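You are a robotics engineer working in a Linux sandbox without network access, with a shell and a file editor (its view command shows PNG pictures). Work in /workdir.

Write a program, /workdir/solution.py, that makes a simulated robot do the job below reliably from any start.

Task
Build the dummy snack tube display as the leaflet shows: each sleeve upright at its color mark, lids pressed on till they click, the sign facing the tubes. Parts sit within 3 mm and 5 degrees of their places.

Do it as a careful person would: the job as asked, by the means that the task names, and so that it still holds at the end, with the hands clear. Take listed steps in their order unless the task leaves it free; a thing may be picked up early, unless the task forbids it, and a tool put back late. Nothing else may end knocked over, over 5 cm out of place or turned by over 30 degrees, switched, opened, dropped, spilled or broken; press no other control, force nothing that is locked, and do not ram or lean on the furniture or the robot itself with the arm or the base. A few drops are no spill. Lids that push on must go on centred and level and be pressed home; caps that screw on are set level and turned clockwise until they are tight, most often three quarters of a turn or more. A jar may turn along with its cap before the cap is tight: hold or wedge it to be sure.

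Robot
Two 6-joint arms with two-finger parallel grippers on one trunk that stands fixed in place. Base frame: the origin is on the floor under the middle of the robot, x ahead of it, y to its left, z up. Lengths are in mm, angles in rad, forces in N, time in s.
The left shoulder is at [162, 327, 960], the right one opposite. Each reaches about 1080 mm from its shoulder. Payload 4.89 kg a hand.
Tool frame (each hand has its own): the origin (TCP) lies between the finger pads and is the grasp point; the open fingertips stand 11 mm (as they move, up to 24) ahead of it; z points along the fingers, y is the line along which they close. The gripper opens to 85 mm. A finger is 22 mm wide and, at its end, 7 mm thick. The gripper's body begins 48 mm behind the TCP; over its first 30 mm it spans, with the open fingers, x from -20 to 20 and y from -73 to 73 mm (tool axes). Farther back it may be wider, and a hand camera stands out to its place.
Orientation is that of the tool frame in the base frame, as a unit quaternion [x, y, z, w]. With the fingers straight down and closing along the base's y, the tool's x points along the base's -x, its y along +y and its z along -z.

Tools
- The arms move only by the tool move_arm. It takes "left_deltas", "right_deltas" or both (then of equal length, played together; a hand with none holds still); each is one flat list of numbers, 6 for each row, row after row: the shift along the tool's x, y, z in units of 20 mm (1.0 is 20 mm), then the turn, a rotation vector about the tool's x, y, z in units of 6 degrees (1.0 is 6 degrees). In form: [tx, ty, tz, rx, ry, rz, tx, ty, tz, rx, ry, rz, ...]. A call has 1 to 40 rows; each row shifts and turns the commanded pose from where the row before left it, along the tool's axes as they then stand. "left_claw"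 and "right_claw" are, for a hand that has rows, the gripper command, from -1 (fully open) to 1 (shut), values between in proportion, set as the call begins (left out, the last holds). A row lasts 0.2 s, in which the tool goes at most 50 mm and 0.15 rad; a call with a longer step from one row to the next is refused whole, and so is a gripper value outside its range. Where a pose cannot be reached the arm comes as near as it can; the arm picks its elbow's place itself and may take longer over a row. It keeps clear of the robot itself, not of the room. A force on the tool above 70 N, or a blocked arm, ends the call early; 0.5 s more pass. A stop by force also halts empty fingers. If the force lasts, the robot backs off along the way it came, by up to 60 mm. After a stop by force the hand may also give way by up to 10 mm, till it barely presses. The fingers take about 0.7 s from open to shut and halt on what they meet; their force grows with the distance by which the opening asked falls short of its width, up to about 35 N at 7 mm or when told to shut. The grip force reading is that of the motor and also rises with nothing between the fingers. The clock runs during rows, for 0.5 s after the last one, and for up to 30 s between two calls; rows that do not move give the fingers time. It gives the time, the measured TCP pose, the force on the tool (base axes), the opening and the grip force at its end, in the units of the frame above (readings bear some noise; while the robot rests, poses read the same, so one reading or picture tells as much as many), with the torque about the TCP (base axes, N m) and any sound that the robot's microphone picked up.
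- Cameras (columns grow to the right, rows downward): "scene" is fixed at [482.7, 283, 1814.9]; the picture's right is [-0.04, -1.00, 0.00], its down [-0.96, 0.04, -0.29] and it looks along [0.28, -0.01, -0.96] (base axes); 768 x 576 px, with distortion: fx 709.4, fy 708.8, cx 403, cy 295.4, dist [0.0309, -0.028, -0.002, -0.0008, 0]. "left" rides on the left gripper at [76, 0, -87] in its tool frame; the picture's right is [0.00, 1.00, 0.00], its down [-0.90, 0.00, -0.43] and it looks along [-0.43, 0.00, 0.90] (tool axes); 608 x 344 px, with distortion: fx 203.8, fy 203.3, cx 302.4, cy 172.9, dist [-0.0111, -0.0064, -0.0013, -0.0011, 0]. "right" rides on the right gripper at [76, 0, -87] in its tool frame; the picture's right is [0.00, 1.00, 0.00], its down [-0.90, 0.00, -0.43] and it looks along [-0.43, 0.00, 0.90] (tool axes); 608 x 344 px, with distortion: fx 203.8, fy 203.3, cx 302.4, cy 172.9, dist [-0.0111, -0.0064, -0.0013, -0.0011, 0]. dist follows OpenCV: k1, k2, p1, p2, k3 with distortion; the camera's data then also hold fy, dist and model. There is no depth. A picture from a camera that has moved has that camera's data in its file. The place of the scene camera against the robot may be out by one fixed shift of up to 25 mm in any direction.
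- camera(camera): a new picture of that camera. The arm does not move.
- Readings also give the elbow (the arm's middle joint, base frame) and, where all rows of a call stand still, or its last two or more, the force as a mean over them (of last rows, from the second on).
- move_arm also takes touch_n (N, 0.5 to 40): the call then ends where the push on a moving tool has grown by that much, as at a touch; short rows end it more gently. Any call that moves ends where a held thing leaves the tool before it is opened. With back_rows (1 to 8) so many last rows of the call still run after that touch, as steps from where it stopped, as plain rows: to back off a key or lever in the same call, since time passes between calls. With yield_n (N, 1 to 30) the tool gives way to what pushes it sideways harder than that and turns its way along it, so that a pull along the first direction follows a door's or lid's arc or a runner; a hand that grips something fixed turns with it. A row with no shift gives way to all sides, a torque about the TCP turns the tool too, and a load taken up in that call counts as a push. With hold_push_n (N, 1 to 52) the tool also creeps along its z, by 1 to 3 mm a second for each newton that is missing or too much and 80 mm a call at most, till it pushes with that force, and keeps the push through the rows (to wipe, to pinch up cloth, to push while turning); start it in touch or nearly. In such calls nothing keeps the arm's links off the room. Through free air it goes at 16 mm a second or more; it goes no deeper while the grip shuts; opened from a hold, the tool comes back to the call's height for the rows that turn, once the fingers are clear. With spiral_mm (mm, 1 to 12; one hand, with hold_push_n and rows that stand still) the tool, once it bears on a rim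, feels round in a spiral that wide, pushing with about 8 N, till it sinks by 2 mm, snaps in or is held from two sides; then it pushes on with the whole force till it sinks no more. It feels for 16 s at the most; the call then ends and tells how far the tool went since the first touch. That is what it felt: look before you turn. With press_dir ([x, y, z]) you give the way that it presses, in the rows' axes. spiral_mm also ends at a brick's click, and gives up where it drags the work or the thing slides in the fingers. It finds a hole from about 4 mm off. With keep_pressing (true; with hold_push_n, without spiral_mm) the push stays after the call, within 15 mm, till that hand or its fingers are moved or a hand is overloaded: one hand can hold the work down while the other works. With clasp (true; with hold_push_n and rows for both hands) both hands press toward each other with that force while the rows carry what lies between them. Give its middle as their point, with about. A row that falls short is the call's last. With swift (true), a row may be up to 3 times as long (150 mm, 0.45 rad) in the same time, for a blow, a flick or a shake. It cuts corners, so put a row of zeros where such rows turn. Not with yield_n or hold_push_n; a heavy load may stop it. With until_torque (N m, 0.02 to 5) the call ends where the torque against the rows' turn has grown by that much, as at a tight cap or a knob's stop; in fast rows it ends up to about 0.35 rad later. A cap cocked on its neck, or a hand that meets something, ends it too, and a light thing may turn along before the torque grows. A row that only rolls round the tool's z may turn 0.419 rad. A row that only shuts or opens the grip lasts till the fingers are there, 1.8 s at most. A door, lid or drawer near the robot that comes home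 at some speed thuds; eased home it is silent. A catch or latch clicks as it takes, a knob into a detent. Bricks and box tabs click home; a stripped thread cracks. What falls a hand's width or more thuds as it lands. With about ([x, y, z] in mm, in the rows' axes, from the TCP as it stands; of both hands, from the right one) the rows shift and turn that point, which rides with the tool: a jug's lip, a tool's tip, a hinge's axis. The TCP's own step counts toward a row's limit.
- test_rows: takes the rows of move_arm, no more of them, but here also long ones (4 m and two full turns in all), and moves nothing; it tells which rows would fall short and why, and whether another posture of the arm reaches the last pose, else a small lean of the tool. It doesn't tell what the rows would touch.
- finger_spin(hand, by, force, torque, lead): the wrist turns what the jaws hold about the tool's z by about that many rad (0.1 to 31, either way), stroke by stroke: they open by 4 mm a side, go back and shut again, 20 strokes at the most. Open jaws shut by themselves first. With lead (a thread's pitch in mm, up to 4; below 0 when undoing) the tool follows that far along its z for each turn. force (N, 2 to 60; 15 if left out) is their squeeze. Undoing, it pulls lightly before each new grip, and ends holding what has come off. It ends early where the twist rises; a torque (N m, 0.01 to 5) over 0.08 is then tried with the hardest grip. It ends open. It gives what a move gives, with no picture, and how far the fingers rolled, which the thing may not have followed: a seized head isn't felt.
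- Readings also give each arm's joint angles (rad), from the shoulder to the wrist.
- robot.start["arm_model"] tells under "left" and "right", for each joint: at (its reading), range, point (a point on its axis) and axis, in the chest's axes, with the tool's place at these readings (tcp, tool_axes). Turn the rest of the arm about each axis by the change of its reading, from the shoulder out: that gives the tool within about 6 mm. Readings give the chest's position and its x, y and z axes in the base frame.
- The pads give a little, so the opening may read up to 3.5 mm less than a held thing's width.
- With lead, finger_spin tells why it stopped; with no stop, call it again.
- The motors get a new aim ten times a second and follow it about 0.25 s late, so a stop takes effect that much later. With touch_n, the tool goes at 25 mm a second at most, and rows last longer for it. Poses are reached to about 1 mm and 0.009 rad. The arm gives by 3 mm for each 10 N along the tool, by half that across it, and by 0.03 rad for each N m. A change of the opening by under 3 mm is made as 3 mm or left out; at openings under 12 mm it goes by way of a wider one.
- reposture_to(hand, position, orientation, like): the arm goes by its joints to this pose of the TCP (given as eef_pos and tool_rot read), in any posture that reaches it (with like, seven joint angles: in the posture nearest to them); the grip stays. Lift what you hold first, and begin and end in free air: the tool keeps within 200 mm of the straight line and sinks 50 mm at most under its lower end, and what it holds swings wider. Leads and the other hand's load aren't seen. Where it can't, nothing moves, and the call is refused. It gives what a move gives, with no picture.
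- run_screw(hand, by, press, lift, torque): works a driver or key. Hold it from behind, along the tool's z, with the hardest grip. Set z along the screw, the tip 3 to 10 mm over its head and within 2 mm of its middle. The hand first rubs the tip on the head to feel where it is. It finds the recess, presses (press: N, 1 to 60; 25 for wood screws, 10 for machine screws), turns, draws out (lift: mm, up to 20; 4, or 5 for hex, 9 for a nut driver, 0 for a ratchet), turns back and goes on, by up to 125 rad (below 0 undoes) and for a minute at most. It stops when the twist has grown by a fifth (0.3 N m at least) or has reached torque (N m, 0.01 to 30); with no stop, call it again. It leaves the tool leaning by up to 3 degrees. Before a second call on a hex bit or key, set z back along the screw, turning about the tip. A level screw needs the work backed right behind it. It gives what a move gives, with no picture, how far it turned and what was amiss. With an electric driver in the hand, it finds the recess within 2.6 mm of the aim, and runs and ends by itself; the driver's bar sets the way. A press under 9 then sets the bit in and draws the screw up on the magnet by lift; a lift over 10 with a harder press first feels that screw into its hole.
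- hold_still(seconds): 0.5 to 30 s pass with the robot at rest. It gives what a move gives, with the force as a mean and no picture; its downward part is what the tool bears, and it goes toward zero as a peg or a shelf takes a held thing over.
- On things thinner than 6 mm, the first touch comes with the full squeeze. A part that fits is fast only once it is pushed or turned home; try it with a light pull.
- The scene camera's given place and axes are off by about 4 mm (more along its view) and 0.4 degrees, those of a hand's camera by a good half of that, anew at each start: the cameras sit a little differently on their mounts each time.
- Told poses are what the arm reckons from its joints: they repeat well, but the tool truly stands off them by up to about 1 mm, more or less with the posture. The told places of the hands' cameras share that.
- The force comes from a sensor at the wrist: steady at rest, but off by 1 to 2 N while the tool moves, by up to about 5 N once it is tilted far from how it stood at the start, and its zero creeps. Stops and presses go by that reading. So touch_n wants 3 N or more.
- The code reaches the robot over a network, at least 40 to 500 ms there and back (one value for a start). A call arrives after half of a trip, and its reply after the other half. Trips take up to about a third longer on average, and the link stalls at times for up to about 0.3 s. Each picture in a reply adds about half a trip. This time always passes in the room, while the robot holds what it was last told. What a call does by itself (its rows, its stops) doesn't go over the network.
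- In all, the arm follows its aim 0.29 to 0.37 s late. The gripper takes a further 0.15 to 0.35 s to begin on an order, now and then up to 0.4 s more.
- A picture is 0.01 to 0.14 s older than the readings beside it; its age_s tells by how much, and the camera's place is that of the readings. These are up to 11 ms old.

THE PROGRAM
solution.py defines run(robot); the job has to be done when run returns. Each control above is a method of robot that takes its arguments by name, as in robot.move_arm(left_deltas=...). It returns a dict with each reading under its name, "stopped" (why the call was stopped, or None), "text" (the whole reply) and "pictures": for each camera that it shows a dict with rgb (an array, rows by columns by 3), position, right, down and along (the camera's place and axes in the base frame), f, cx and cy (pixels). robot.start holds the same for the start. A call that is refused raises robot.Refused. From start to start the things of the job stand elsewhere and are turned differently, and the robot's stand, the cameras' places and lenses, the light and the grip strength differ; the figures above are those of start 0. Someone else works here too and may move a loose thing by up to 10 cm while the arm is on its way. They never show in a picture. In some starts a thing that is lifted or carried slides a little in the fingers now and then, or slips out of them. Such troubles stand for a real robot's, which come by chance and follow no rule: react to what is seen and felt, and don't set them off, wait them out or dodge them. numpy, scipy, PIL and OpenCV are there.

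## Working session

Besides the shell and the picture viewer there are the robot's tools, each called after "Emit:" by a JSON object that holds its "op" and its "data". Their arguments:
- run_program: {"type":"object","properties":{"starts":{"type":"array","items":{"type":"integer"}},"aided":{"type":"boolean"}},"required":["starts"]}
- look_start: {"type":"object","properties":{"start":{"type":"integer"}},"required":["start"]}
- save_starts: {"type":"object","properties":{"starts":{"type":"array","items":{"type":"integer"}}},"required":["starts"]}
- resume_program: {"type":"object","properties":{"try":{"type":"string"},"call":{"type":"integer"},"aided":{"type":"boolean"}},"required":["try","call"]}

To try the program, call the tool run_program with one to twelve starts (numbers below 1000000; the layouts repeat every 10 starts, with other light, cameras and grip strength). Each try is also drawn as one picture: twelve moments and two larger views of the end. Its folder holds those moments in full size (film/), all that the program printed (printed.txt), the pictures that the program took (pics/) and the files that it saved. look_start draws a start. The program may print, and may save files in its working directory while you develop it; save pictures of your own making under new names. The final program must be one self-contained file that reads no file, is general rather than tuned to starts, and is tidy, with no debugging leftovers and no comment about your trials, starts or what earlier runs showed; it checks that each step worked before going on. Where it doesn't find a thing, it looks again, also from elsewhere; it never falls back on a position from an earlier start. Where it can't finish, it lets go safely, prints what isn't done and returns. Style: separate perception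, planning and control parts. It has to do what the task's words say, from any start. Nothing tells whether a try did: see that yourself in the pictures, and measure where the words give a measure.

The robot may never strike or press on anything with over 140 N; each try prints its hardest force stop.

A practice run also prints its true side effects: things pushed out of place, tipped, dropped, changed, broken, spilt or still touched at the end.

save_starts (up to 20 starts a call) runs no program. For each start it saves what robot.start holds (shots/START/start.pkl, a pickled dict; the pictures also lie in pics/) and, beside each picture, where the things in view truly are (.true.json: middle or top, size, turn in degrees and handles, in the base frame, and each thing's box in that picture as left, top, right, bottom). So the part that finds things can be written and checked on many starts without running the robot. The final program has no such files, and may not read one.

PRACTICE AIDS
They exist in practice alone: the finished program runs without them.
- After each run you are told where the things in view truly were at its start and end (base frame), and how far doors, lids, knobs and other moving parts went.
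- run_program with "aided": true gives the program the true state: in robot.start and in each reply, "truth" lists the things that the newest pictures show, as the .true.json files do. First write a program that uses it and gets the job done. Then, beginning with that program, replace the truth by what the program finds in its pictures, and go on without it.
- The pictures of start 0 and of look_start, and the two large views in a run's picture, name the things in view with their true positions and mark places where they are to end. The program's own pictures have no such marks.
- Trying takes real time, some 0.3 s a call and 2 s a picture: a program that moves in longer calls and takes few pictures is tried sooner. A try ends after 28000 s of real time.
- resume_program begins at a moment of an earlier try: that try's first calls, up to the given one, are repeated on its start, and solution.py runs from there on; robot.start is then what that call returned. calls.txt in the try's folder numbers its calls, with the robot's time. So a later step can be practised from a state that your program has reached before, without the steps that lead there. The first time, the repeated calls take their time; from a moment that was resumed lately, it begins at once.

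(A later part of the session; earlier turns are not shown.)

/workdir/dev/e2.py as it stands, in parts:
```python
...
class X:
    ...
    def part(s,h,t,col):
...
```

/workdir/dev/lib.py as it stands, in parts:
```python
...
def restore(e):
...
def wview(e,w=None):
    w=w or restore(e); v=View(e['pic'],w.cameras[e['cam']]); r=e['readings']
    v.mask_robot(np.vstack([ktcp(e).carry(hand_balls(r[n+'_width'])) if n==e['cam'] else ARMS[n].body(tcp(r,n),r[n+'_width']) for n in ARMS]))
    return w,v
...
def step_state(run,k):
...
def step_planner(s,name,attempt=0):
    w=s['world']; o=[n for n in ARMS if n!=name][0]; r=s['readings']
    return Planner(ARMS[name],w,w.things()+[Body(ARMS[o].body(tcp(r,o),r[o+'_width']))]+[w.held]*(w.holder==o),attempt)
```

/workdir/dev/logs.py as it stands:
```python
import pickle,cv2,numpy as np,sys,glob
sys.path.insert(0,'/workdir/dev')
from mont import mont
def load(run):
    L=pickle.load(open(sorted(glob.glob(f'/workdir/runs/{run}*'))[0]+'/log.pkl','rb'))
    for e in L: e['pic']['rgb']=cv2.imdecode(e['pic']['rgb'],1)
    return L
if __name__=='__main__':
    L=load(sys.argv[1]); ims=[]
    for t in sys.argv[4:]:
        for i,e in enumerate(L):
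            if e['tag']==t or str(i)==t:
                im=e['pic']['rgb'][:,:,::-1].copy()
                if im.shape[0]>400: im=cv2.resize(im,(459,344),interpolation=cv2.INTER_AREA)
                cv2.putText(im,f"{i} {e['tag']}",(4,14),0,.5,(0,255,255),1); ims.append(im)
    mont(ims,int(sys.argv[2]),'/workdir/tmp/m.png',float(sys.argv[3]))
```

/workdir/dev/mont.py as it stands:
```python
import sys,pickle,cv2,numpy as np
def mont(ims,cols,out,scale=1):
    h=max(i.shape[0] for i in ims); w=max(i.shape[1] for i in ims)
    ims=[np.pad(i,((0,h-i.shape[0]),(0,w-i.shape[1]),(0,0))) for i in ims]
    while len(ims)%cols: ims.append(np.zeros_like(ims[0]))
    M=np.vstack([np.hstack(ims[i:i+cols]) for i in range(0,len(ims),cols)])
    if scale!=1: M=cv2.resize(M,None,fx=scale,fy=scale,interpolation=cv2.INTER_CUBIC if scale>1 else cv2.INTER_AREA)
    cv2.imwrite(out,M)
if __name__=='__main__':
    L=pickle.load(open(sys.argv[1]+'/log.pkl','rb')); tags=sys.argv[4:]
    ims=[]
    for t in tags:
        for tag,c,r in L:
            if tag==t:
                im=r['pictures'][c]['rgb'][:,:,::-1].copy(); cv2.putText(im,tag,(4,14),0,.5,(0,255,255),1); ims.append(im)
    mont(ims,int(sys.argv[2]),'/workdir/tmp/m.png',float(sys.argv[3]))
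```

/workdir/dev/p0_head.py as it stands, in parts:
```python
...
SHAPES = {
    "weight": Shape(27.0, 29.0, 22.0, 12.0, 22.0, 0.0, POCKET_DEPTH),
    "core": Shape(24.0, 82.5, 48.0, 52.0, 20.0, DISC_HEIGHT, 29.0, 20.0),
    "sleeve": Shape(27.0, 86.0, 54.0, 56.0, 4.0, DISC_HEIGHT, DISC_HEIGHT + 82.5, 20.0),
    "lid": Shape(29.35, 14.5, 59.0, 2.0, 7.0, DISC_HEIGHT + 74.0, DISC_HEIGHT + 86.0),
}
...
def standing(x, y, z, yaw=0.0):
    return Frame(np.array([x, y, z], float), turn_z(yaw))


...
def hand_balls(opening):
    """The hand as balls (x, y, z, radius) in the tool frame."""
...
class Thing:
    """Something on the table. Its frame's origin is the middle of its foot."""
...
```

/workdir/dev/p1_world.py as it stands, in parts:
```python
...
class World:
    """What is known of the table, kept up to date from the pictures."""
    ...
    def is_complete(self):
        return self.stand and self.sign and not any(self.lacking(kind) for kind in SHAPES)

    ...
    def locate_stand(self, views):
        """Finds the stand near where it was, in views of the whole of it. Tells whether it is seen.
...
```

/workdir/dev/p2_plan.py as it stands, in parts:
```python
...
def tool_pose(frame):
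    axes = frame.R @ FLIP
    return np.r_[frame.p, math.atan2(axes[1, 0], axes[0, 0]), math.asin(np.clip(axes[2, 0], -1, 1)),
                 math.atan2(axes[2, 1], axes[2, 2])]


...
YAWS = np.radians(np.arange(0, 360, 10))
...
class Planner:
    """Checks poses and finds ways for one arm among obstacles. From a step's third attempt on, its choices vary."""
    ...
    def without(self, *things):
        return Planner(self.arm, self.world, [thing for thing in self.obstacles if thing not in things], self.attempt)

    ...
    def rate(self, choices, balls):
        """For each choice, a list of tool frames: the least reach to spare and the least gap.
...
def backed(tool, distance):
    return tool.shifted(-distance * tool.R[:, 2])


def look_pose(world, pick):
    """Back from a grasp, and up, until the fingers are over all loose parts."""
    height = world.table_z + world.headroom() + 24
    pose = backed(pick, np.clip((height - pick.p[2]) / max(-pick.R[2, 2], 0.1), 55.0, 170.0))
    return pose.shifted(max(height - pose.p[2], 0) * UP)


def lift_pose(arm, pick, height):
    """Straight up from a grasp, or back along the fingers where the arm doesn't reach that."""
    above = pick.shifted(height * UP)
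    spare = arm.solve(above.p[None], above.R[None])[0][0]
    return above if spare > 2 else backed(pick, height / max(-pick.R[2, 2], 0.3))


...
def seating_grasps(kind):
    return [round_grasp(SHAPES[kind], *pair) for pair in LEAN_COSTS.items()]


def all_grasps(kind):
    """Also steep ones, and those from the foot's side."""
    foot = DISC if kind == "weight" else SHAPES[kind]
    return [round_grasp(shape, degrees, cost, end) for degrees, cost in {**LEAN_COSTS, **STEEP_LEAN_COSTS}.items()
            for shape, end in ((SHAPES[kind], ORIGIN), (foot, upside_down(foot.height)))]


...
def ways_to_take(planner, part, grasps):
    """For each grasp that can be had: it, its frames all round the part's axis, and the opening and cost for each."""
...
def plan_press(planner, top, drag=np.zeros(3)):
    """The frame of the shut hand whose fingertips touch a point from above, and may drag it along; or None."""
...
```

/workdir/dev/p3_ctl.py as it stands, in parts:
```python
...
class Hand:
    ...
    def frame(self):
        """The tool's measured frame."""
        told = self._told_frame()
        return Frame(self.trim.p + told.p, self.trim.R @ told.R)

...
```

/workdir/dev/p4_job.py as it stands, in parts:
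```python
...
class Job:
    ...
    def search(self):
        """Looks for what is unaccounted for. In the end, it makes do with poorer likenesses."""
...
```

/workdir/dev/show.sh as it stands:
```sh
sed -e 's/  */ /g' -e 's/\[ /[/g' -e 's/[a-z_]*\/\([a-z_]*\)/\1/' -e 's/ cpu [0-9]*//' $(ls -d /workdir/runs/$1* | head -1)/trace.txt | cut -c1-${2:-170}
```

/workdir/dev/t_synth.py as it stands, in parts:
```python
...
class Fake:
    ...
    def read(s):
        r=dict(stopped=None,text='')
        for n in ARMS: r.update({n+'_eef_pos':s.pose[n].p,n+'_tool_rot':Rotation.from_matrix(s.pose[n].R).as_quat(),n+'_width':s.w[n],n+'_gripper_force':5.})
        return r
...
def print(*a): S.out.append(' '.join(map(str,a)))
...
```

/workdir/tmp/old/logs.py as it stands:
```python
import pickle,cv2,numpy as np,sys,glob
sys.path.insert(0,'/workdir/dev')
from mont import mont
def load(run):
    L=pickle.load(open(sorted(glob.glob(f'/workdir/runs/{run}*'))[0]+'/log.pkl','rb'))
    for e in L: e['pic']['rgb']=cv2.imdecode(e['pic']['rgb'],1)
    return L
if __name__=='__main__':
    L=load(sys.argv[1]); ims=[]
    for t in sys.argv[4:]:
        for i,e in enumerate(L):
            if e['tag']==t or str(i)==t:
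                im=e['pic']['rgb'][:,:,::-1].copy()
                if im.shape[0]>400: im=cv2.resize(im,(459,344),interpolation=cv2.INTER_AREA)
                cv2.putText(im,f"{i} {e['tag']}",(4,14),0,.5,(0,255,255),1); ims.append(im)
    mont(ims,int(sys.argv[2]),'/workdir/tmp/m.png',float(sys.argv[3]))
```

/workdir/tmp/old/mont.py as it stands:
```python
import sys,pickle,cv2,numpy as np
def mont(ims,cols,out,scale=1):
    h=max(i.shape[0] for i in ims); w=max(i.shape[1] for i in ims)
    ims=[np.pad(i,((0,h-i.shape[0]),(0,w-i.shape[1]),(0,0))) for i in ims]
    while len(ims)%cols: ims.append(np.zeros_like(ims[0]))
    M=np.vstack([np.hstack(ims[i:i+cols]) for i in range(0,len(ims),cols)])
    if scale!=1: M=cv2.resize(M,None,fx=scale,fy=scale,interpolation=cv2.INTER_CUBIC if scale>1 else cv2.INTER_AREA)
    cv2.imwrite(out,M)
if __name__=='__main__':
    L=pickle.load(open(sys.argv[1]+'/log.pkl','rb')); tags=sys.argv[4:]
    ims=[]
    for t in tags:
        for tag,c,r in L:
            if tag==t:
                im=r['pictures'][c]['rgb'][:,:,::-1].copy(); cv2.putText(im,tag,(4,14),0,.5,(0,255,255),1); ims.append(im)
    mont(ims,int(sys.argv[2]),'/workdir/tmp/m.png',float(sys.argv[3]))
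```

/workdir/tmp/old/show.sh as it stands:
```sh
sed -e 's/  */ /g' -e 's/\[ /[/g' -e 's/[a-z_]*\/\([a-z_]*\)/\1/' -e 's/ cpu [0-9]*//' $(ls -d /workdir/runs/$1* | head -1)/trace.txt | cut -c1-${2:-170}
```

Emit:
{"op": "run_program", "data": {"starts": [250,251,252,257], "aided": true}}

```text
start 250: the program ran to its end; ended at 725 s after 343 calls; force stops 0; side effects: none; picture: runs/055_start250/film.png
truly, at the start (base frame, mm): display stand middle [809.0, 293.0, 751.0], turned -88.0 degrees; ballast weight middle [704.0, 99.0, 754.0], turned -179.0 degrees; wooden core middle [752.0, 489.0, 781.0], turned -59.0 degrees; green sleeve middle [754.0, 579.0, 783.0], turned 65.0 degrees; ballast weight middle [944.0, 350.0, 754.0], turned -56.0 degrees; wooden core middle [664.0, 391.0, 781.0], turned 46.0 degrees; pink sleeve middle [843.0, 582.0, 783.0], turned 11.0 degrees; ballast weight middle [680.0, 253.0, 754.0], turned 141.0 degrees; wooden core middle [870.0, 480.0, 781.0], turned 95.0 degrees; blue sleeve middle [668.0, 620.0, 783.0], turned -111.0 degrees; display sign middle [830.0, -108.0, 835.0], turned -162.0 degrees; tube lid middle [673.0, -7.0, 747.0], turned 149.0 degrees; tube lid middle [857.0, 92.0, 747.0], turned 74.0 degrees; tube lid middle [975.0, 64.0, 747.0], turned 166.0 degrees; sign rest middle [829.0, -105.0, 750.0], turned -72.0 degrees
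truly, at the end (base frame, mm): display stand middle [824.0, 291.0, 751.0], turned -93.0 degrees; ballast weight middle [806.0, 206.0, 772.0], turned 176.0 degrees; green sleeve middle [815.0, 378.0, 810.0], turned 34.0 degrees; ballast weight middle [814.0, 378.0, 772.0], turned -60.0 degrees; pink sleeve middle [810.0, 292.0, 810.0], turned -56.0 degrees; ballast weight middle [809.0, 292.0, 772.0], turned 136.0 degrees; blue sleeve middle [805.0, 206.0, 810.0], turned -112.0 degrees; display sign middle [869.0, 290.0, 836.0], turned -93.0 degrees; tube lid middle [815.0, 378.0, 848.0], turned 149.0 degrees; tube lid middle [810.0, 292.0, 848.0], turned 73.0 degrees; tube lid middle [805.0, 206.0, 848.0], turned 115.0 degrees
PUSHED [25.  1.  0.]
adding a sleeve: the stand is not where it was
PUSHED [18.  -0.4  0. ]
The display is built.
t=725 cpu=83 pics=128

start 251: the program ran to its end; ended at 715 s after 338 calls; force stops 0; side effects: none; picture: runs/055_start251/film.png
truly, at the start (base frame, mm): display stand middle [766.0, 323.0, 751.0], turned 139.0 degrees; ballast weight middle [652.0, 117.0, 754.0], turned -93.0 degrees; wooden core middle [744.0, 671.0, 781.0], turned 74.0 degrees; green sleeve middle [775.0, 570.0, 783.0], turned 13.0 degrees; ballast weight middle [967.0, 257.0, 754.0], turned 4.0 degrees; wooden core middle [856.0, 672.0, 781.0], turned 107.0 degrees; pink sleeve middle [954.0, 567.0, 783.0], turned 56.0 degrees; ballast weight middle [981.0, 132.0, 754.0], turned 146.0 degrees; wooden core middle [981.0, 396.0, 781.0], turned 44.0 degrees; blue sleeve middle [690.0, 515.0, 783.0], turned 151.0 degrees; display sign middle [877.0, -129.0, 835.0], turned -172.0 degrees; tube lid middle [745.0, -54.0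, 747.0], turned 19.0 degrees; tube lid middle [800.0, 105.0, 747.0], turned -21.0 degrees; tube lid middle [882.0, 6.0, 747.0], turned -92.0 degrees; mold panel middle [818.0, -443.0, 773.0], turned 0.0 degrees; mold panel middle [818.0, -479.0, 773.0], turned 0.0 degrees
truly, at the end (base frame, mm): display stand middle [776.0, 335.0, 751.0], turned 143.0 degrees; ballast weight middle [853.0, 294.0, 772.0], turned -89.0 degrees; green sleeve middle [853.0, 294.0, 810.0], turned 17.0 degrees; ballast weight middle [784.0, 346.0, 772.0], turned 9.0 degrees; pink sleeve middle [783.0, 346.0, 810.0], turned 60.0 degrees; ballast weight middle [715.0, 398.0, 772.0], turned 151.0 degrees; blue sleeve middle [715.0, 397.0, 810.0], turned -144.0 degrees; display sign middle [750.0, 300.0, 836.0], turned 143.0 degrees; tube lid middle [715.0, 397.0, 848.0], turned 24.0 degrees; tube lid middle [783.0, 346.0, 848.0], turned -17.0 degrees; tube lid middle [853.0, 294.0, 848.0], turned -88.0 degrees
PUSHED [ 9.8 11.3 -0. ]
PUSHED [19.9 22.5 -0. ]
setting up the sign: the stand is not where it was
The display is built.
t=715 cpu=84 pics=127

start 252: the program ran to its end; ended at 876 s after 402 calls; force stops 0; side effects: none; picture: runs/055_start252/film.png
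truly, at the start (base frame, mm): display stand middle [820.0, 306.0, 751.0], turned -90.0 degrees; ballast weight middle [956.0, 229.0, 754.0], turned 6.0 degrees; wooden core middle [711.0, 684.0, 781.0], turned 75.0 degrees; green sleeve middle [788.0, 551.0, 783.0], turned -105.0 degrees; ballast weight middle [670.0, 169.0, 754.0], turned -35.0 degrees; wooden core middle [972.0, 438.0, 781.0], turned -61.0 degrees; pink sleeve middle [967.0, 556.0, 783.0], turned -126.0 degrees; ballast weight middle [924.0, 116.0, 754.0], turned 13.0 degrees; wooden core middle [710.0, 444.0, 781.0], turned 36.0 degrees; blue sleeve middle [678.0, 566.0, 783.0], turned 159.0 degrees; display sign middle [772.0, -129.0, 835.0], turned -150.0 degrees; tube lid middle [667.0, -6.0, 747.0], turned 3.0 degrees; tube lid middle [771.0, 86.0, 747.0], turned -99.0 degrees; tube lid middle [933.0, -35.0, 747.0], turned 97.0 degrees
truly, at the end (base frame, mm): display stand middle [830.0, 303.0, 751.0], turned -96.0 degrees; ballast weight middle [816.0, 305.0, 772.0], turned 1.0 degrees; green sleeve middle [824.0, 391.0, 810.0], turned -140.0 degrees; ballast weight middle [825.0, 390.0, 772.0], turned -40.0 degrees; pink sleeve middle [815.0, 305.0, 810.0], turned -120.0 degrees; ballast weight middle [807.0, 219.0, 772.0], turned 7.0 degrees; blue sleeve middle [806.0, 219.0, 810.0], turned 153.0 degrees; display sign middle [941.0, 299.0, 761.0], turned -89.0 degrees; tube lid middle [806.0, 219.0, 848.0], turned -3.0 degrees; tube lid middle [815.0, 305.0, 848.0], turned -104.0 degrees; tube lid middle [824.0, 391.0, 848.0], turned 62.0 degrees
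PUSHED [-15.    0.1  -0. ]
PUSHED [30.  -0.6  0. ]
setting up the sign: the stand is not where it was
checking the stand: the stand is not clearly seen
setting up the sign: the stand is not where it was
checking the stand: the stand is not clearly seen
setting up the sign: the stand is not where it was
checking the stand: the stand is not clearly seen
setting up the sign: the stand is not where it was
checking the stand: the stand is not clearly seen
setting up the sign: the stand is not where it was
checking the stand: the stand is not clearly seen
setting up the sign: the stand is not where it was
checking the stand: the stand is not clearly seen
setting up the sign: the stand is not where it was
checking the stand: the stand is not clearly seen
setting up the sign: the stand is not where it was
checking the stand: the stand is not clearly seen
setting up the sign: the stand is not where it was
checking the stand: the stand is not clearly seen
setting up the sign: the stand is not where it was
checking the stand: the stand is not clearly seen
Not done: the sign.
t=876 cpu=114 pics=154

start 257: the program ran to its end; ended at 667 s after 224 calls; force stops 0; side effects: none; picture: runs/055_start257/film.png
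truly, at the start (base frame, mm): display stand middle [849.0, -453.0, 751.0], turned -98.0 degrees; ballast weight middle [751.0, -673.0, 754.0], turned 38.0 degrees; wooden core middle [608.0, -425.0, 781.0], turned 50.0 degrees; green sleeve middle [1053.0, -161.0, 783.0], turned 81.0 degrees; ballast weight middle [709.0, -306.0, 754.0], turned -92.0 degrees; wooden core middle [789.0, -208.0, 781.0], turned 12.0 degrees; pink sleeve middle [938.0, -234.0, 783.0], turned -98.0 degrees; ballast weight middle [475.0, -781.0, 754.0], turned -132.0 degrees; wooden core middle [1079.0, -256.0, 781.0], turned 105.0 degrees; blue sleeve middle [890.0, -134.0, 783.0], turned -68.0 degrees; display sign middle [510.0, -690.0, 835.0], turned 137.0 degrees; tube lid middle [542.0, -522.0, 747.0], turned -70.0 degrees; tube lid middle [632.0, -603.0, 747.0], turned 138.0 degrees; tube lid middle [786.0, -767.0, 747.0], turned 162.0 degrees; sign rest middle [512.0, -687.0, 750.0], turned -133.0 degrees
truly, at the end (base frame, mm): display stand middle [868.0, -459.0, 751.0], turned -106.0 degrees; ballast weight middle [879.0, -372.0, 772.0], turned 36.0 degrees; wooden core middle [831.0, -540.0, 808.0], turned 50.0 degrees; green sleeve middle [1053.0, -161.0, 783.0], turned 81.0 degrees; ballast weight middle [854.0, -455.0, 772.0], turned -99.0 degrees; wooden core middle [855.0, -455.0, 808.0], turned 12.0 degrees; pink sleeve middle [938.0, -234.0, 783.0], turned -98.0 degrees; ballast weight middle [831.0, -539.0, 772.0], turned -132.0 degrees; wooden core middle [1144.0, -268.0, 781.0], turned 104.0 degrees; blue sleeve middle [890.0, -134.0, 783.0], turned -68.0 degrees; display sign middle [510.0, -690.0, 835.0], turned 137.0 degrees; tube lid middle [542.0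, -522.0, 747.0], turned -70.0 degrees; tube lid middle [632.0, -603.0, 747.0], turned 138.0 degrees; tube lid middle [786.0, -767.0, 747.0], turned 162.0 degrees; sign rest middle [512.0, -687.0, 750.0], turned -133.0 degrees; mold panel middle [316.0, -911.0, 773.0], turned -45.0 degrees
PUSHED [39.6 -5.6  0. ]
adding a weight: the stand is not where it was
adding a core: the core is not where it was
adding a core: the core can't be taken
adding a core: the core can't be taken
adding a core: the core can't be taken
adding a core: the core can't be taken
adding a core: the core can't be taken
adding a core: the core can't be taken
adding a core: the core can't be taken
adding a core: the core can't be taken
adding a core: the core can't be taken
adding a core: the core can't be taken
Not done: core 1, sleeve 1, sleeve 2, sleeve 3, lid 1, lid 2, lid 3, the press on lid 1, the press on lid 2, the press on lid 3, the sign.
t=667 cpu=176 pics=91
```

```bash
cd /workdir/dev; sh show.sh 055_start257 190 | grep -n -E "^!!|^--- step|locate|==|measure " | sed -n 14,50p; python3 - <<'E'
from lib import *
S=pickle.load(open('/workdir/runs/055_start257/steps.pkl','rb'))
for k,s in enumerate(S[:22]): print(k,s[0],s[1],end='; ')
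E
```

```text
88:--- step 4 call 60: putting a weight aside
94:--- step 5 call 65: checking the stand
101: locate_stand True n3 [868.5 -459.9 741.2] -106.00 err[0.5 -0.9 1.7] tilt 0 (6s)
102:--- step 6 call 71: examining a part
109: locate True n3 weight [699.2 -329.4 755.5] tilt 0 err[0.2 -1.4 1.5] tilt 0 (10s)
110:--- step 7 call 77: adding a weight
111:== right weight [699.2 -329.4 755.5] lean [20.4 0. ] to [879. -372.4 811.5] [20. 0.] cost 23
116: measure weight [698.9 -329.2 755.5] True e0.6 err[-0.1 -1.2 1.5] tilt 0
119: measure weight [699. -329. 755.5] True e0.6 err[-0. -1. 1.5] tilt 0
135:--- step 8 call 92: adding a weight
136:== right weight [476.2 -783.6 755.5] lean [100. 0.] to [831.8 -539.6 810.8] [100. 0.] cost 23
141: measure weight [474.7 -782. 755.5] True e0.6 err[-0.3 -1. 1.5] tilt 0
144: measure weight [474.6 -782. 755.5] True e0.6 err[-0.4 -1. 1.5] tilt 0
168:--- step 9 call 111: adding a core
169:== right core [787.6 -207.7 782.3] lean [40. 0.] to [854.8 -456.1 892.9] [40. 0.] cost 0
174: measure core [789.2 -207.8 782.3] True e0.7 err[0.2 0.2 1.3] tilt 0
177: measure core [789.4 -208.1 782.3] True e0.7 err[0.4 -0.1 0.3] tilt 0
197:--- step 10 call 128: adding a core
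198:== right core [1078.6 -256.3 782.3] lean [-160. -35.] to [877.9 -376.3 891.3] [-110. -35.] cost 44
201: measure core [1078.6 -256.3 782.3] False e4.0 err[-65.4 11.7 1.3] tilt 0
202:!! adding a core: the core is not where it was
203:--- step 11 call 130: getting clear
204:--- step 12 call 130: examining a part
211: locate True n3 core [1145.2 -268.4 782.2] tilt 0 err[1.2 -0.4 1.2] tilt 0 (8s)
212:--- step 13 call 136: adding a core
213:== right core [609.1 -426.7 782.3] lean [70. 0.] to [831.7 -540.3 892.5] [70. 0.] cost 0
218: measure core [608.6 -425.6 782.3] True e0.7 err[0.6 -0.6 1.3] tilt 0
221: measure core [608. -425.3 782.3] True e0.7 err[-0. -0.3 0.3] tilt 0
241:--- step 14 call 153: adding a core
243:!! adding a core: the core can't be taken
244:--- step 15 call 154: getting clear
245:--- step 16 call 154: examining a part
252: locate True n3 core [1145.4 -268.6 782.2] tilt 0 err[1.4 -0.6 1.2] tilt 0 (9s)
253:--- step 17 call 160: adding a core
255:!! adding a core: the core can't be taken
256:--- step 18 call 161: getting clear
257:--- step 19 call 161: examining a part
0 0 finding the stand; 1 29 adding a weight; 2 46 adding a weight; 3 60 getting clear; 4 60 putting a weight aside; 5 65 checking the stand; 6 71 examining a part; 7 77 adding a weight; 8 92 adding a weight; 9 111 adding a core; 10 128 adding a core; 11 130 getting clear; 12 130 examining a part; 13 136 adding a core; 14 153 adding a core; 15 154 getting clear; 16 154 examining a part; 17 160 adding a core; 18 161 getting clear; 19 161 examining a part; 20 167 adding a core; 21 168 getting clear; 
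```

View /workdir/runs/055_start257/film.png

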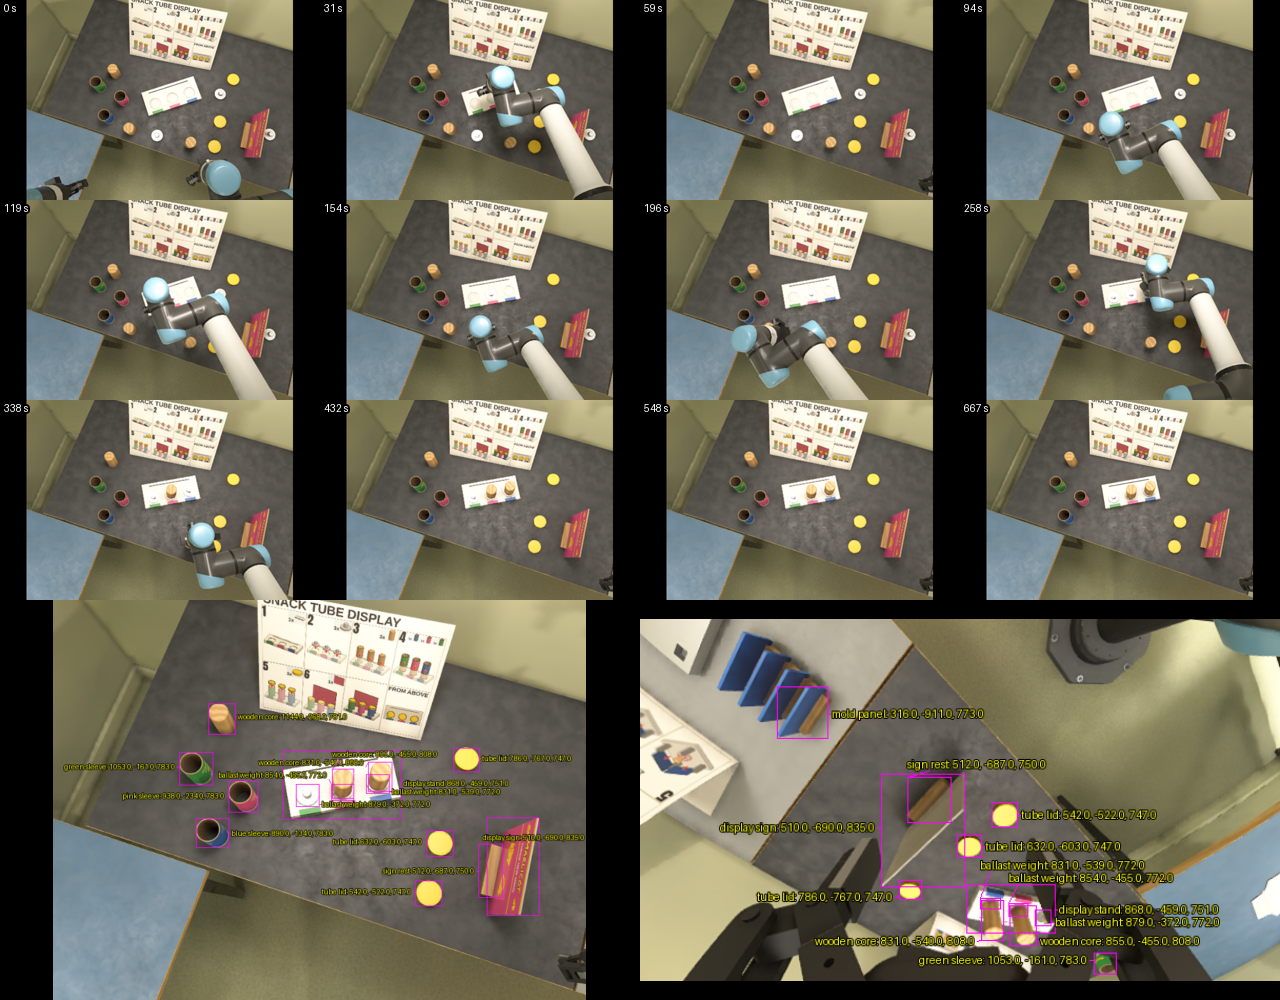

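```bash
cd /workdir/dev; python3 - <<'E'
from lib import *
s=step_state('055_start257',17); w=s['world']; part=[p for p in w.loose if p.kind=='core'][0]
pl=step_planner(s,'right').without(part); arm=pl.arm
print(part.frame.p, arm.mount, math.dist(part.frame.p[:2],arm.mount[:2]))
for g in all_grasps('core')[::2]:
    picks=[part.frame@standing(0,0,0,y)@g.frame for y in YAWS]
    ch=[[p,backed(p,20),backed(p,45),look_pose(w,p),lift_pose(arm,p,20)] for p in picks]
    sp,gap=pl.rate(ch,hand_balls(58)); i=sp.argmax()
    each=[pl.rate([[f]],hand_balls(58)) for f in ch[i]]
    ok=(sp>1)&(gap>3)
    print(round(np.degrees(tool_pose(g.frame)[4])), 'best spare',sp[i].round(),gap[i].round(),[(e[0][0].round(),e[1][0].round()) for e in each],'ok',ok.sum(), 'gap of reachable',gap[sp>1].round())
print(len(list(ways_to_take(pl,part,all_grasps('core')))))
E
```

```text
[1145.37 -268.56  741.  ] [  60.2 -420.3  960.1] 1095.7245667795573
0 best spare -186.0 45.0 [(np.float64(-179.0), np.float64(45.0)), (np.float64(-181.0), np.float64(45.0)), (np.float64(-185.0), np.float64(45.0)), (np.float64(-186.0), np.float64(45.0)), (np.float64(-181.0), np.float64(45.0))] ok 0 gap of reachable []
-12 best spare -127.0 45.0 [(np.float64(-127.0), np.float64(45.0)), (np.float64(-125.0), np.float64(45.0)), (np.float64(-122.0), np.float64(45.0)), (np.float64(-121.0), np.float64(45.0)), (np.float64(-125.0), np.float64(45.0))] ok 0 gap of reachable []
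12 best spare -127.0 45.0 [(np.float64(-127.0), np.float64(45.0)), (np.float64(-125.0), np.float64(45.0)), (np.float64(-122.0), np.float64(45.0)), (np.float64(-121.0), np.float64(45.0)), (np.float64(-125.0), np.float64(45.0))] ok 0 gap of reachable []
-20 best spare -96.0 45.0 [(np.float64(-96.0), np.float64(45.0)), (np.float64(-90.0), np.float64(45.0)), (np.float64(-84.0), np.float64(45.0)), (np.float64(-81.0), np.float64(45.0)), (np.float64(-90.0), np.float64(45.0))] ok 0 gap of reachable []
20 best spare -96.0 45.0 [(np.float64(-96.0), np.float64(45.0)), (np.float64(-90.0), np.float64(45.0)), (np.float64(-84.0), np.float64(45.0)), (np.float64(-81.0), np.float64(45.0)), (np.float64(-90.0), np.float64(45.0))] ok 0 gap of reachable []
-28 best spare -69.0 45.0 [(np.float64(-69.0), np.float64(45.0)), (np.float64(-60.0), np.float64(45.0)), (np.float64(-49.0), np.float64(45.0)), (np.float64(-42.0), np.float64(45.0)), (np.float64(-59.0), np.float64(45.0))] ok 0 gap of reachable []
28 best spare -69.0 45.0 [(np.float64(-69.0), np.float64(45.0)), (np.float64(-60.0), np.float64(45.0)), (np.float64(-49.0), np.float64(45.0)), (np.float64(-42.0), np.float64(45.0)), (np.float64(-59.0), np.float64(45.0))] ok 0 gap of reachable []
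-35 best spare -48.0 44.0 [(np.float64(-48.0), np.float64(44.0)), (np.float64(-37.0), np.float64(45.0)), (np.float64(-23.0), np.float64(45.0)), (np.float64(-11.0), np.float64(45.0)), (np.float64(-34.0), np.float64(45.0))] ok 0 gap of reachable []
35 best spare -48.0 44.0 [(np.float64(-48.0), np.float64(44.0)), (np.float64(-37.0), np.float64(45.0)), (np.float64(-23.0), np.float64(45.0)), (np.float64(-11.0), np.float64(45.0)), (np.float64(-34.0), np.float64(45.0))] ok 0 gap of reachable []
-42 best spare -33.0 15.0 [(np.float64(-33.0), np.float64(15.0)), (np.float64(-19.0), np.float64(26.0)), (np.float64(-1.0), np.float64(43.0)), (np.float64(11.0), np.float64(45.0)), (np.float64(-14.0), np.float64(30.0))] ok 0 gap of reachable []
42 best spare -33.0 15.0 [(np.float64(-33.0), np.float64(15.0)), (np.float64(-19.0), np.float64(26.0)), (np.float64(-1.0), np.float64(43.0)), (np.float64(19.0), np.float64(45.0)), (np.float64(-14.0), np.float64(30.0))] ok 0 gap of reachable []
-50 best spare -20.0 -23.0 [(np.float64(-20.0), np.float64(-23.0)), (np.float64(-4.0), np.float64(-12.0)), (np.float64(7.0), np.float64(4.0)), (np.float64(8.0), np.float64(32.0)), (np.float64(5.0), np.float64(-5.0))] ok 0 gap of reachable []
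50 best spare -20.0 -23.0 [(np.float64(-20.0), np.float64(-23.0)), (np.float64(-4.0), np.float64(-12.0)), (np.float64(16.0), np.float64(4.0)), (np.float64(51.0), np.float64(32.0)), (np.float64(5.0), np.float64(-5.0))] ok 0 gap of reachable []
-58 best spare -15.0 -60.0 [(np.float64(-15.0), np.float64(-60.0)), (np.float64(3.0), np.float64(-51.0)), (np.float64(4.0), np.float64(-38.0)), (np.float64(5.0), np.float64(10.0)), (np.float64(4.0), np.float64(-42.0))] ok 0 gap of reachable []
58 best spare -15.0 -60.0 [(np.float64(-15.0), np.float64(-60.0)), (np.float64(4.0), np.float64(-51.0)), (np.float64(26.0), np.float64(-38.0)), (np.float64(84.0), np.float64(10.0)), (np.float64(20.0), np.float64(-42.0))] ok 0 gap of reachable []
-65 best spare -16.0 -84.0 [(np.float64(-16.0), np.float64(-66.0)), (np.float64(-0.0), np.float64(-84.0)), (np.float64(0.0), np.float64(-71.0)), (np.float64(2.0), np.float64(22.0)), (np.float64(0.0), np.float64(-68.0))] ok 0 gap of reachable []
65 best spare -16.0 -84.0 [(np.float64(-16.0), np.float64(-66.0)), (np.float64(4.0), np.float64(-84.0)), (np.float64(28.0), np.float64(-71.0)), (np.float64(118.0), np.float64(22.0)), (np.float64(30.0), np.float64(-68.0))] ok 0 gap of reachable []
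-72 best spare -22.0 -86.0 [(np.float64(-22.0), np.float64(-67.0)), (np.float64(-4.0), np.float64(-86.0)), (np.float64(-4.0), np.float64(-69.0)), (np.float64(-2.0), np.float64(33.0)), (np.float64(-4.0), np.float64(-49.0))] ok 0 gap of reachable []
72 best spare -22.0 -86.0 [(np.float64(-22.0), np.float64(-67.0)), (np.float64(-2.0), np.float64(-86.0)), (np.float64(23.0), np.float64(-69.0)), (np.float64(150.0), np.float64(26.0)), (np.float64(43.0), np.float64(-49.0))] ok 0 gap of reachable []
-80 best spare -36.0 -77.0 [(np.float64(-36.0), np.float64(-77.0)), (np.float64(-16.0), np.float64(-74.0)), (np.float64(-9.0), np.float64(-70.0)), (np.float64(-8.0), np.float64(6.0)), (np.float64(-9.0), np.float64(-66.0))] ok 0 gap of reachable []
80 best spare -36.0 -77.0 [(np.float64(-36.0), np.float64(-77.0)), (np.float64(-16.0), np.float64(-74.0)), (np.float64(10.0), np.float64(-70.0)), (np.float64(143.0), np.float64(6.0)), (np.float64(31.0), np.float64(-66.0))] ok 0 gap of reachable []
0
```

```bash
cd /workdir/runs; python3 - <<'E'
import glob,re,math,numpy as np
n=0
for f in sorted(glob.glob('0[1-5]*/trace.txt')):
    L=open(f).read().split('\n'); n+=any(l.startswith('== ') for l in L)
    for i,l in enumerate(L):
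        m=re.search(r'measure (\w+) \[(.*?)\] False .*err\[(.*?)\] tilt (\d+)',l)
        if m and i+1<len(L) and any('not where it was' in x or 'no longer there' in x for x in L[i:i+4]):
            p=np.array(m.group(2).split(),float); e=np.array(m.group(3).split(),float); q=p-e
            d=lambda p:min(math.dist(p[:2],(60,s*420)) for s in(1,-1))
            print(f[:13],m.group(1),p[:2].round(),'move',np.hypot(*e[:2]).round(),'far',round(d(p)),'->',round(d(q)),'line',i)
print(n)
E
```

```text
011_start20/t core [798. 186.] move 10.0 far 774 -> 771 line 217
011_start21/t core [854. 317.] move 42.0 far 801 -> 794 line 172
011_start21/t core [854. 317.] move 42.0 far 801 -> 794 line 179
011_start21/t core [854. 317.] move 42.0 far 801 -> 794 line 186
012_start21/t core [855. 318.] move 43.0 far 801 -> 794 line 168
012_start21/t core [855. 318.] move 43.0 far 801 -> 794 line 175
012_start21/t core [855. 318.] move 43.0 far 801 -> 794 line 182
013_start20/t weight [788. 370.] move 10.0 far 729 -> 732 line 124
013_start20/t lid [673.  -7.] move 82.0 far 739 -> 721 line 412
017_start22/t weight [957. 229.] move 58.0 far 917 -> 910 line 33
017_start25/t weight [669. 127.] move 84.0 far 676 -> 732 line 82
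017_start29/t weight [762. 105.] move 53.0 far 770 -> 744 line 32
018_start24/t core [885. 502.] move 61.0 far 829 -> 774 line 119
018_start25/t weight [799. 136.] move 58.0 far 792 -> 752 line 34
021_start32/t weight [669. 169.] move 54.0 far 659 -> 674 line 84
021_start36/t weight [668. 287.] move 68.0 far 622 -> 642 line 34
021_start38/t lid [ 593. -702.] move 84.0 far 603 -> 522 line 353
021_start39/t weight [938.  97.] move 62.0 far 936 -> 876 line 59
026_start40/t sleeve [668. 620.] move 65.0 far 640 -> 602 line 233
026_start44/t core [687. 428.] move 98.0 far 627 -> 601 line 246
032_start47/t sleeve [ 938. -234.] move 87.0 far 897 -> 958 line 191
032_start49/t weight [763. 106.] move 56.0 far 770 -> 766 line 34
036_start50/t weight [813. 402.] move 76.0 far 753 -> 825 line 87
036_start50/t weight [797. 180.] move 112.0 far 775 -> 747 line 139
036_start50/t weight [787. 178.] move 115.0 far 766 -> 747 line 161
036_start50/t weight [814. 224.] move 71.0 far 779 -> 747 line 185
036_start53/t weight [909. 169.] move 99.0 far 886 -> 934 line 67
037_start54/t weight [670. 279.] move 71.0 far 626 -> 620 line 34
037_start58/t sleeve [ 927. -298.] move 33.0 far 875 -> 861 line 338
040_start50/t core [808. 492.] move 1.0 far 752 -> 752 line 90
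041_start61/t lid [745. -54.] move 76.0 far 776 -> 846 line 334
041_start64/t core [665. 578.] move 74.0 far 625 -> 632 line 170
044_start75/t weight [799. 138.] move 77.0 far 791 -> 749 line 94
044_start77/t weight [ 709. -307.] move 91.0 far 659 -> 586 line 45
054_start240/ weight [703.  99.] move 66.0 far 718 -> 782 line 95
054_start247/ core [ 788. -205.] move 84.0 far 759 -> 705 line 148
055_start257/ core [1079. -256.] move 66.0 far 1032 -> 1095 line 200
98
```

```bash
cd /workdir/dev; cat > t_far.py <<'E'
import os; os.environ['OMP_NUM_THREADS']='1'
from lib import *
def base(n):
    for k in range(1,6):
        w=step_state(f'041_start6{n}',k)['world']
        if w.is_complete(): return w
w=World(); w.stand=Thing('stand',standing(500,0,740)); w.marks=1; w.sign=Thing('sign',standing(0,900,740)); w.is_complete=lambda:True
arm=ARMS['right']; lim={}
for kind in SHAPES:
    for name,grasps in (('seat',seating_grasps(kind)),('all',all_grasps(kind))):
        for d in range(1110,950,-5):
            part=Thing(kind,standing(arm.mount[0]+d,arm.mount[1],740))
            if next(ways_to_take(Planner(arm,w,[]),part,grasps),None): break
        print(kind,name,d); lim[kind]=d
    for d in range(1150,950,-5):
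        if plan_press(Planner(arm,w,[]),np.array([arm.mount[0]+d,arm.mount[1],740+SHAPES[kind].height])): break
    print(kind,'press',d)
r=np.random.default_rng(0); tot=0
for n in range(10):
    b=base(n); out=[]
    for p in b.loose:
        a=r.uniform(0,7,4000); q=p.frame.p[:2]+r.uniform(50,100,4000)[:,None]*np.c_[np.cos(a),np.sin(a)]
        far=lambda q:np.min([np.linalg.norm(q-A.mount[:2],axis=-1) for A in ARMS.values()],0)
        share=(far(q)>lim[p.kind]).mean(); tot+=share/120
        if share: out.append(f"{p.kind} {far(p.frame.p[:2]):.0f} {share:.2f}")
    print(n,out)
print(tot)
E
python3 t_far.py
```

```text
weight seat 1065
weight all 1080
weight press 1070
core seat 1060
core all 1075
core press 1070
sleeve seat 1060
sleeve all 1075
sleeve press 1070
lid seat 1060
lid all 1070
lid press 1070
0 ['lid 981 0.02']
1 []
2 []
3 ['lid 1001 0.13']
4 ['weight 1022 0.12']
5 ['lid 998 0.06']
6 []
7 ['sleeve 1025 0.32', 'core 1031 0.37']
8 ['sleeve 1003 0.14']
9 []
0.00974375
```

```bash
cd /workdir/dev; sh show.sh 055_start252 190 | grep -A16 -m1 "setting up the sign: the stand"; sh show.sh 055_start251 190 | grep -A14 -m1 "setting up the sign: the stand" | grep locate; grep -h locate_stand ../runs/055*/trace.txt | cut -c1-120 | uniq | head -20
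```

```text
!! setting up the sign: the stand is not where it was
--- step 17 call 283: getting clear
--- step 18 call 283: checking the stand
 . 575.8 look_at r n39 p[735.8 207.3 897.1] e[-1.3 -0.1 0.4] r[4 0 0] F[-0.3 -0.5 3. ] w85.2/0.1 
 # 106 right look_at
 . 577.3 look_at r n3 p[737.3 207.4 896.9] e[0.2 -0. 0.1] r[4 2 2] F[-0.6 -1. 2.6] w85.2/0.1 
 # 107 right look_at
 . 578.8 look_at r n3 p[737.1 207.5 896.8] e[0. 0.1 0.1] r[3 1 1] F[-0.4 -0.9 2.8] w85.2/0.1 
 # 108 right look_at
 locate_stand False n3 [821.2 305.7 740.9] -90.19 err[-8.8 2.7 1.4] tilt 0 (3s)
!! checking the stand: the stand is not clearly seen
--- step 19 call 289: getting clear
--- step 20 call 289: setting up the sign
 . 583.8 carry l n3 p[857.4 223.7 992. ] e[0.1 0.2 -0.4] r[1 1 -1] F[0.2 0.2 -1.2] T[-3 -1 2] w2.8/35.3 
 . 585.1 carry l n3 p[858.6 225.1 971.4] e[-0.4 0.1 0.1] r[4 -4 -2] F[0.2 0.6 -0.9] T[-8 -3 3] w2.8/35.0 
 . 588.8 look_at r n14 p[868.1 72.9 1008.5] e[0.9 -0.3 -0.3] r[1 -4 -1] F[-0.5 0.4 1.7] T[-20 -10 -1] w85.2/0.0 
 # 109 right look_at
 locate_stand True n3 [776.1 336.3 740.8] 143.38 err[0.1 1.3 1.3] tilt 0 (7s)
   locate_stand True n1 [807.4 291.6 738.7] -87.74 err[-1.6 -1.4 -0.8] tilt 0 (3s)
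   locate_stand True n3 [820.  290.8 740. ] -91.41 err[-0.  -1.2  0.5] tilt 0 (4s)
   locate_stand True n1 [768.9 320.5 737.3] 139.02 err[ 2.9 -2.5 -2.2] tilt 0 (2s)
   locate_stand True n3 [776.1 336.3 740.8] 143.38 err[0.1 1.3 1.3] tilt 0 (7s)
   locate_stand True n1 [819.9 302.9 738.8] -90.33 err[-0.1 -3.1 -0.7] tilt 0
   locate_stand False n3 [821.2 305.7 740.9] -90.19 err[-8.8  2.7  1.4] tilt 0 (3s)
   locate_stand False n3 [821.2 305.7 740.9] -90.19 err[-8.8  2.7  1.4] tilt 0 (5s)
   locate_stand False n3 [821.2 305.7 740.9] -90.19 err[-8.8  2.7  1.4] tilt 0 (3s)
   locate_stand False n3 [821.2 305.7 740.9] -90.19 err[-8.8  2.7  1.4] tilt 0 (4s)
   locate_stand False n3 [821.2 305.7 740.9] -90.19 err[-8.8  2.7  1.4] tilt 0 (7s)
   locate_stand False n3 [821.2 305.7 740.9] -90.19 err[-8.8  2.7  1.4] tilt 0 (4s)
   locate_stand False n3 [821.2 305.7 740.9] -90.19 err[-8.8  2.7  1.4] tilt 0 (3s)
   locate_stand False n3 [821.2 305.7 740.9] -90.19 err[-8.8  2.7  1.4] tilt 0 (4s)
   locate_stand True n1 [ 852.3 -457.2  739.7] -98.14 err[ 3.3 -4.2  0.2] tilt 0
   locate_stand True n3 [ 868.5 -459.9  741.2] -106.00 err[ 0.5 -0.9  1.7] tilt 0 (6s)
```

```bash
cd /workdir/dev; python3 logs.py 055_start252 2 1 106 109 110 105 >/dev/null; echo ok
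```

```text
ok
```

View /workdir/tmp/m.png

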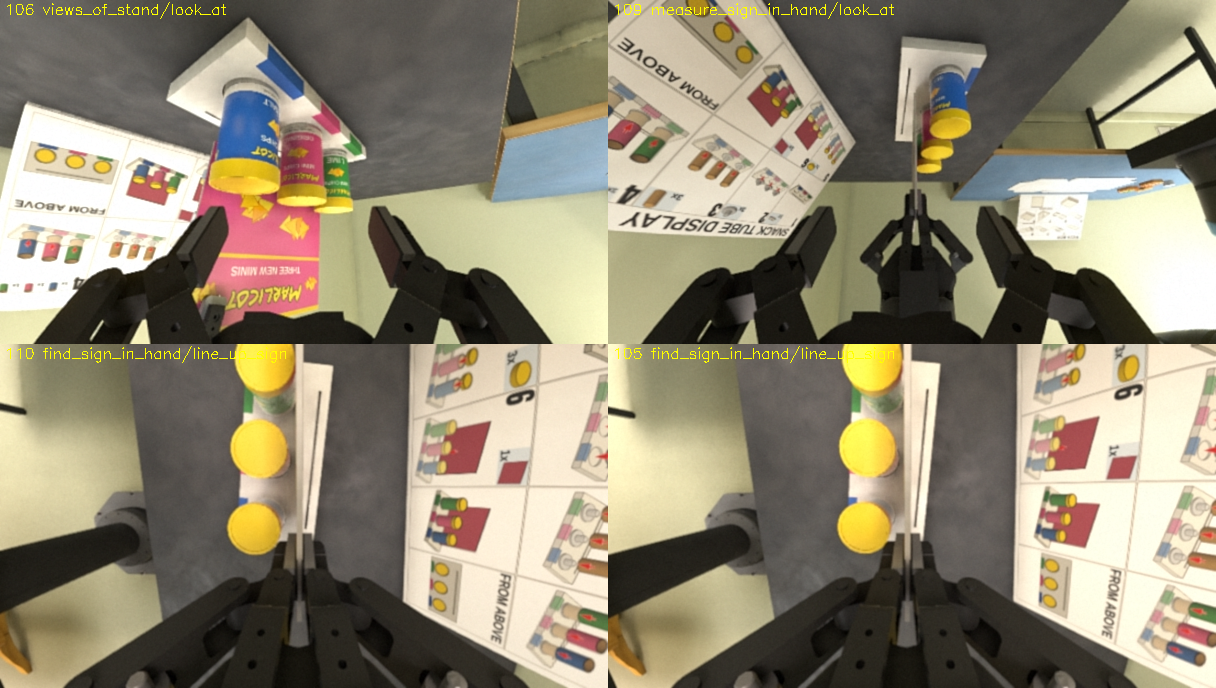

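```bash
cd /workdir/dev; cat > t_st.py <<'E'
from lib import *
L=load('055_start252')
_f=World._fit_stand
def f(w,*a):
    fr,fit=_f(w,*a); print('    ',a[1].p.round(),round(np.degrees(a[1].yaw),1),'->',fr.p.round(1),round(np.degrees(fr.yaw),1),round(fit.match,2),fit.count); return fr,fit
World._fit_stand=f
for ids in ([106,107,108],[105],[105,106],[105,109],[105,106,109]):
    w=restore(L[108]); vs=[wview(L[i],w)[1] for i in ids]
    print(ids,w.cameras['right'].slack,w.locate_stand(vs),w.stand.frame.p,np.degrees(w.stand.frame.yaw))
E
python3 t_st.py
```

```text
     [819. 306. 741.] -91.1 -> [823.3 305.8 742. ] -91.9 0.24 676
     [806. 308. 741.] 84.7 -> [804.4 307.2 742. ] 84.3 0.39 841
     [811. 232. 741.] 85.2 -> [812.9 234.  741.5] 84.3 0.31 769
     [806. 307. 741.] 84.2 -> [804.4 307.2 742. ] 84.3 0.39 844
     [811. 233. 741.] 84.7 -> [812.9 234.1 741.5] 84.3 0.31 769
     [806. 307. 741.] 84.2 -> [804.4 307.2 742. ] 84.3 0.39 844
     [811. 232. 741.] 84.2 -> [812.9 234.1 741.5] 84.3 0.31 768
[106, 107, 108] 1.0 False [821.2  305.67 740.92] -90.19488553350017
     [819. 306. 741.] -91.1 -> [822.3 308.1 741.3] -90.3 0.12 236
     [830. 304. 741.] -95.8 -> [831.  302.6 741.4] -96.0 0.96 271
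     [823. 224. 741.] -94.8 -> [822.4 220.8 741.4] -96.0 0.76 188
[105] 1.0 True [830.97 302.63 741.39] -95.98894293786597
     [819. 306. 741.] -91.1 -> [821.3 305.8 741.4] -89.7 0.14 457
     [830. 304. 741.] -95.8 -> [831.2 303.9 742.8] -95.9 0.89 502
     [823. 224. 741.] -94.8 -> [822.9 221.9 742.6] -95.8 0.66 384
     [806. 308. 741.] 84.7 -> [804.3 307.3 741.2] 84.3 0.19 548
     [811. 232. 741.] 85.2 -> [812.4 230.8 741.5] 84.3 0.14 558
[105, 106] 1.0 True [831.22 303.86 742.8 ] -95.85702585329932
     [819. 306. 741.] -91.1 -> [822.1 304.7 741.4] -90.3 0.17 507
     [830. 304. 741.] -95.8 -> [831.3 305.1 741.7] -95.9 0.89 489
     [823. 224. 741.] -94.8 -> [822.7 221.3 741.3] -95.9 0.6 362
     [835. 306. 741.] -97.3 -> [831.3 305.2 741.7] -95.9 0.86 511
     [824. 238. 741.] -93.3 -> [824.4 237.5 741.3] -95.8 0.62 391
[105, 109] 1.0 True [831.27 305.11 741.67] -95.92064105401212
     [819. 306. 741.] -91.1 -> [821.9 305.8 741.5] -90.1 0.15 740
     [830. 304. 741.] -95.8 -> [831.3 303.9 742.7] -95.8 0.89 721
     [823. 224. 741.] -94.8 -> [823.  222.  742.5] -95.8 0.6 558
     [806. 308. 741.] 84.7 -> [804.1 307.2 741.5] 84.3 0.18 706
     [811. 232. 741.] 85.2 -> [812.3 231.4 741.6] 84.4 0.12 714
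     [835. 306. 741.] -97.3 -> [831.3 303.9 742.7] -95.8 0.88 752
     [824. 238. 741.] -93.3 -> [824.3 234.5 742.3] -95.7 0.56 590
[105, 106, 109] 1.0 True [831.26 303.92 742.73] -95.82594881822752
```

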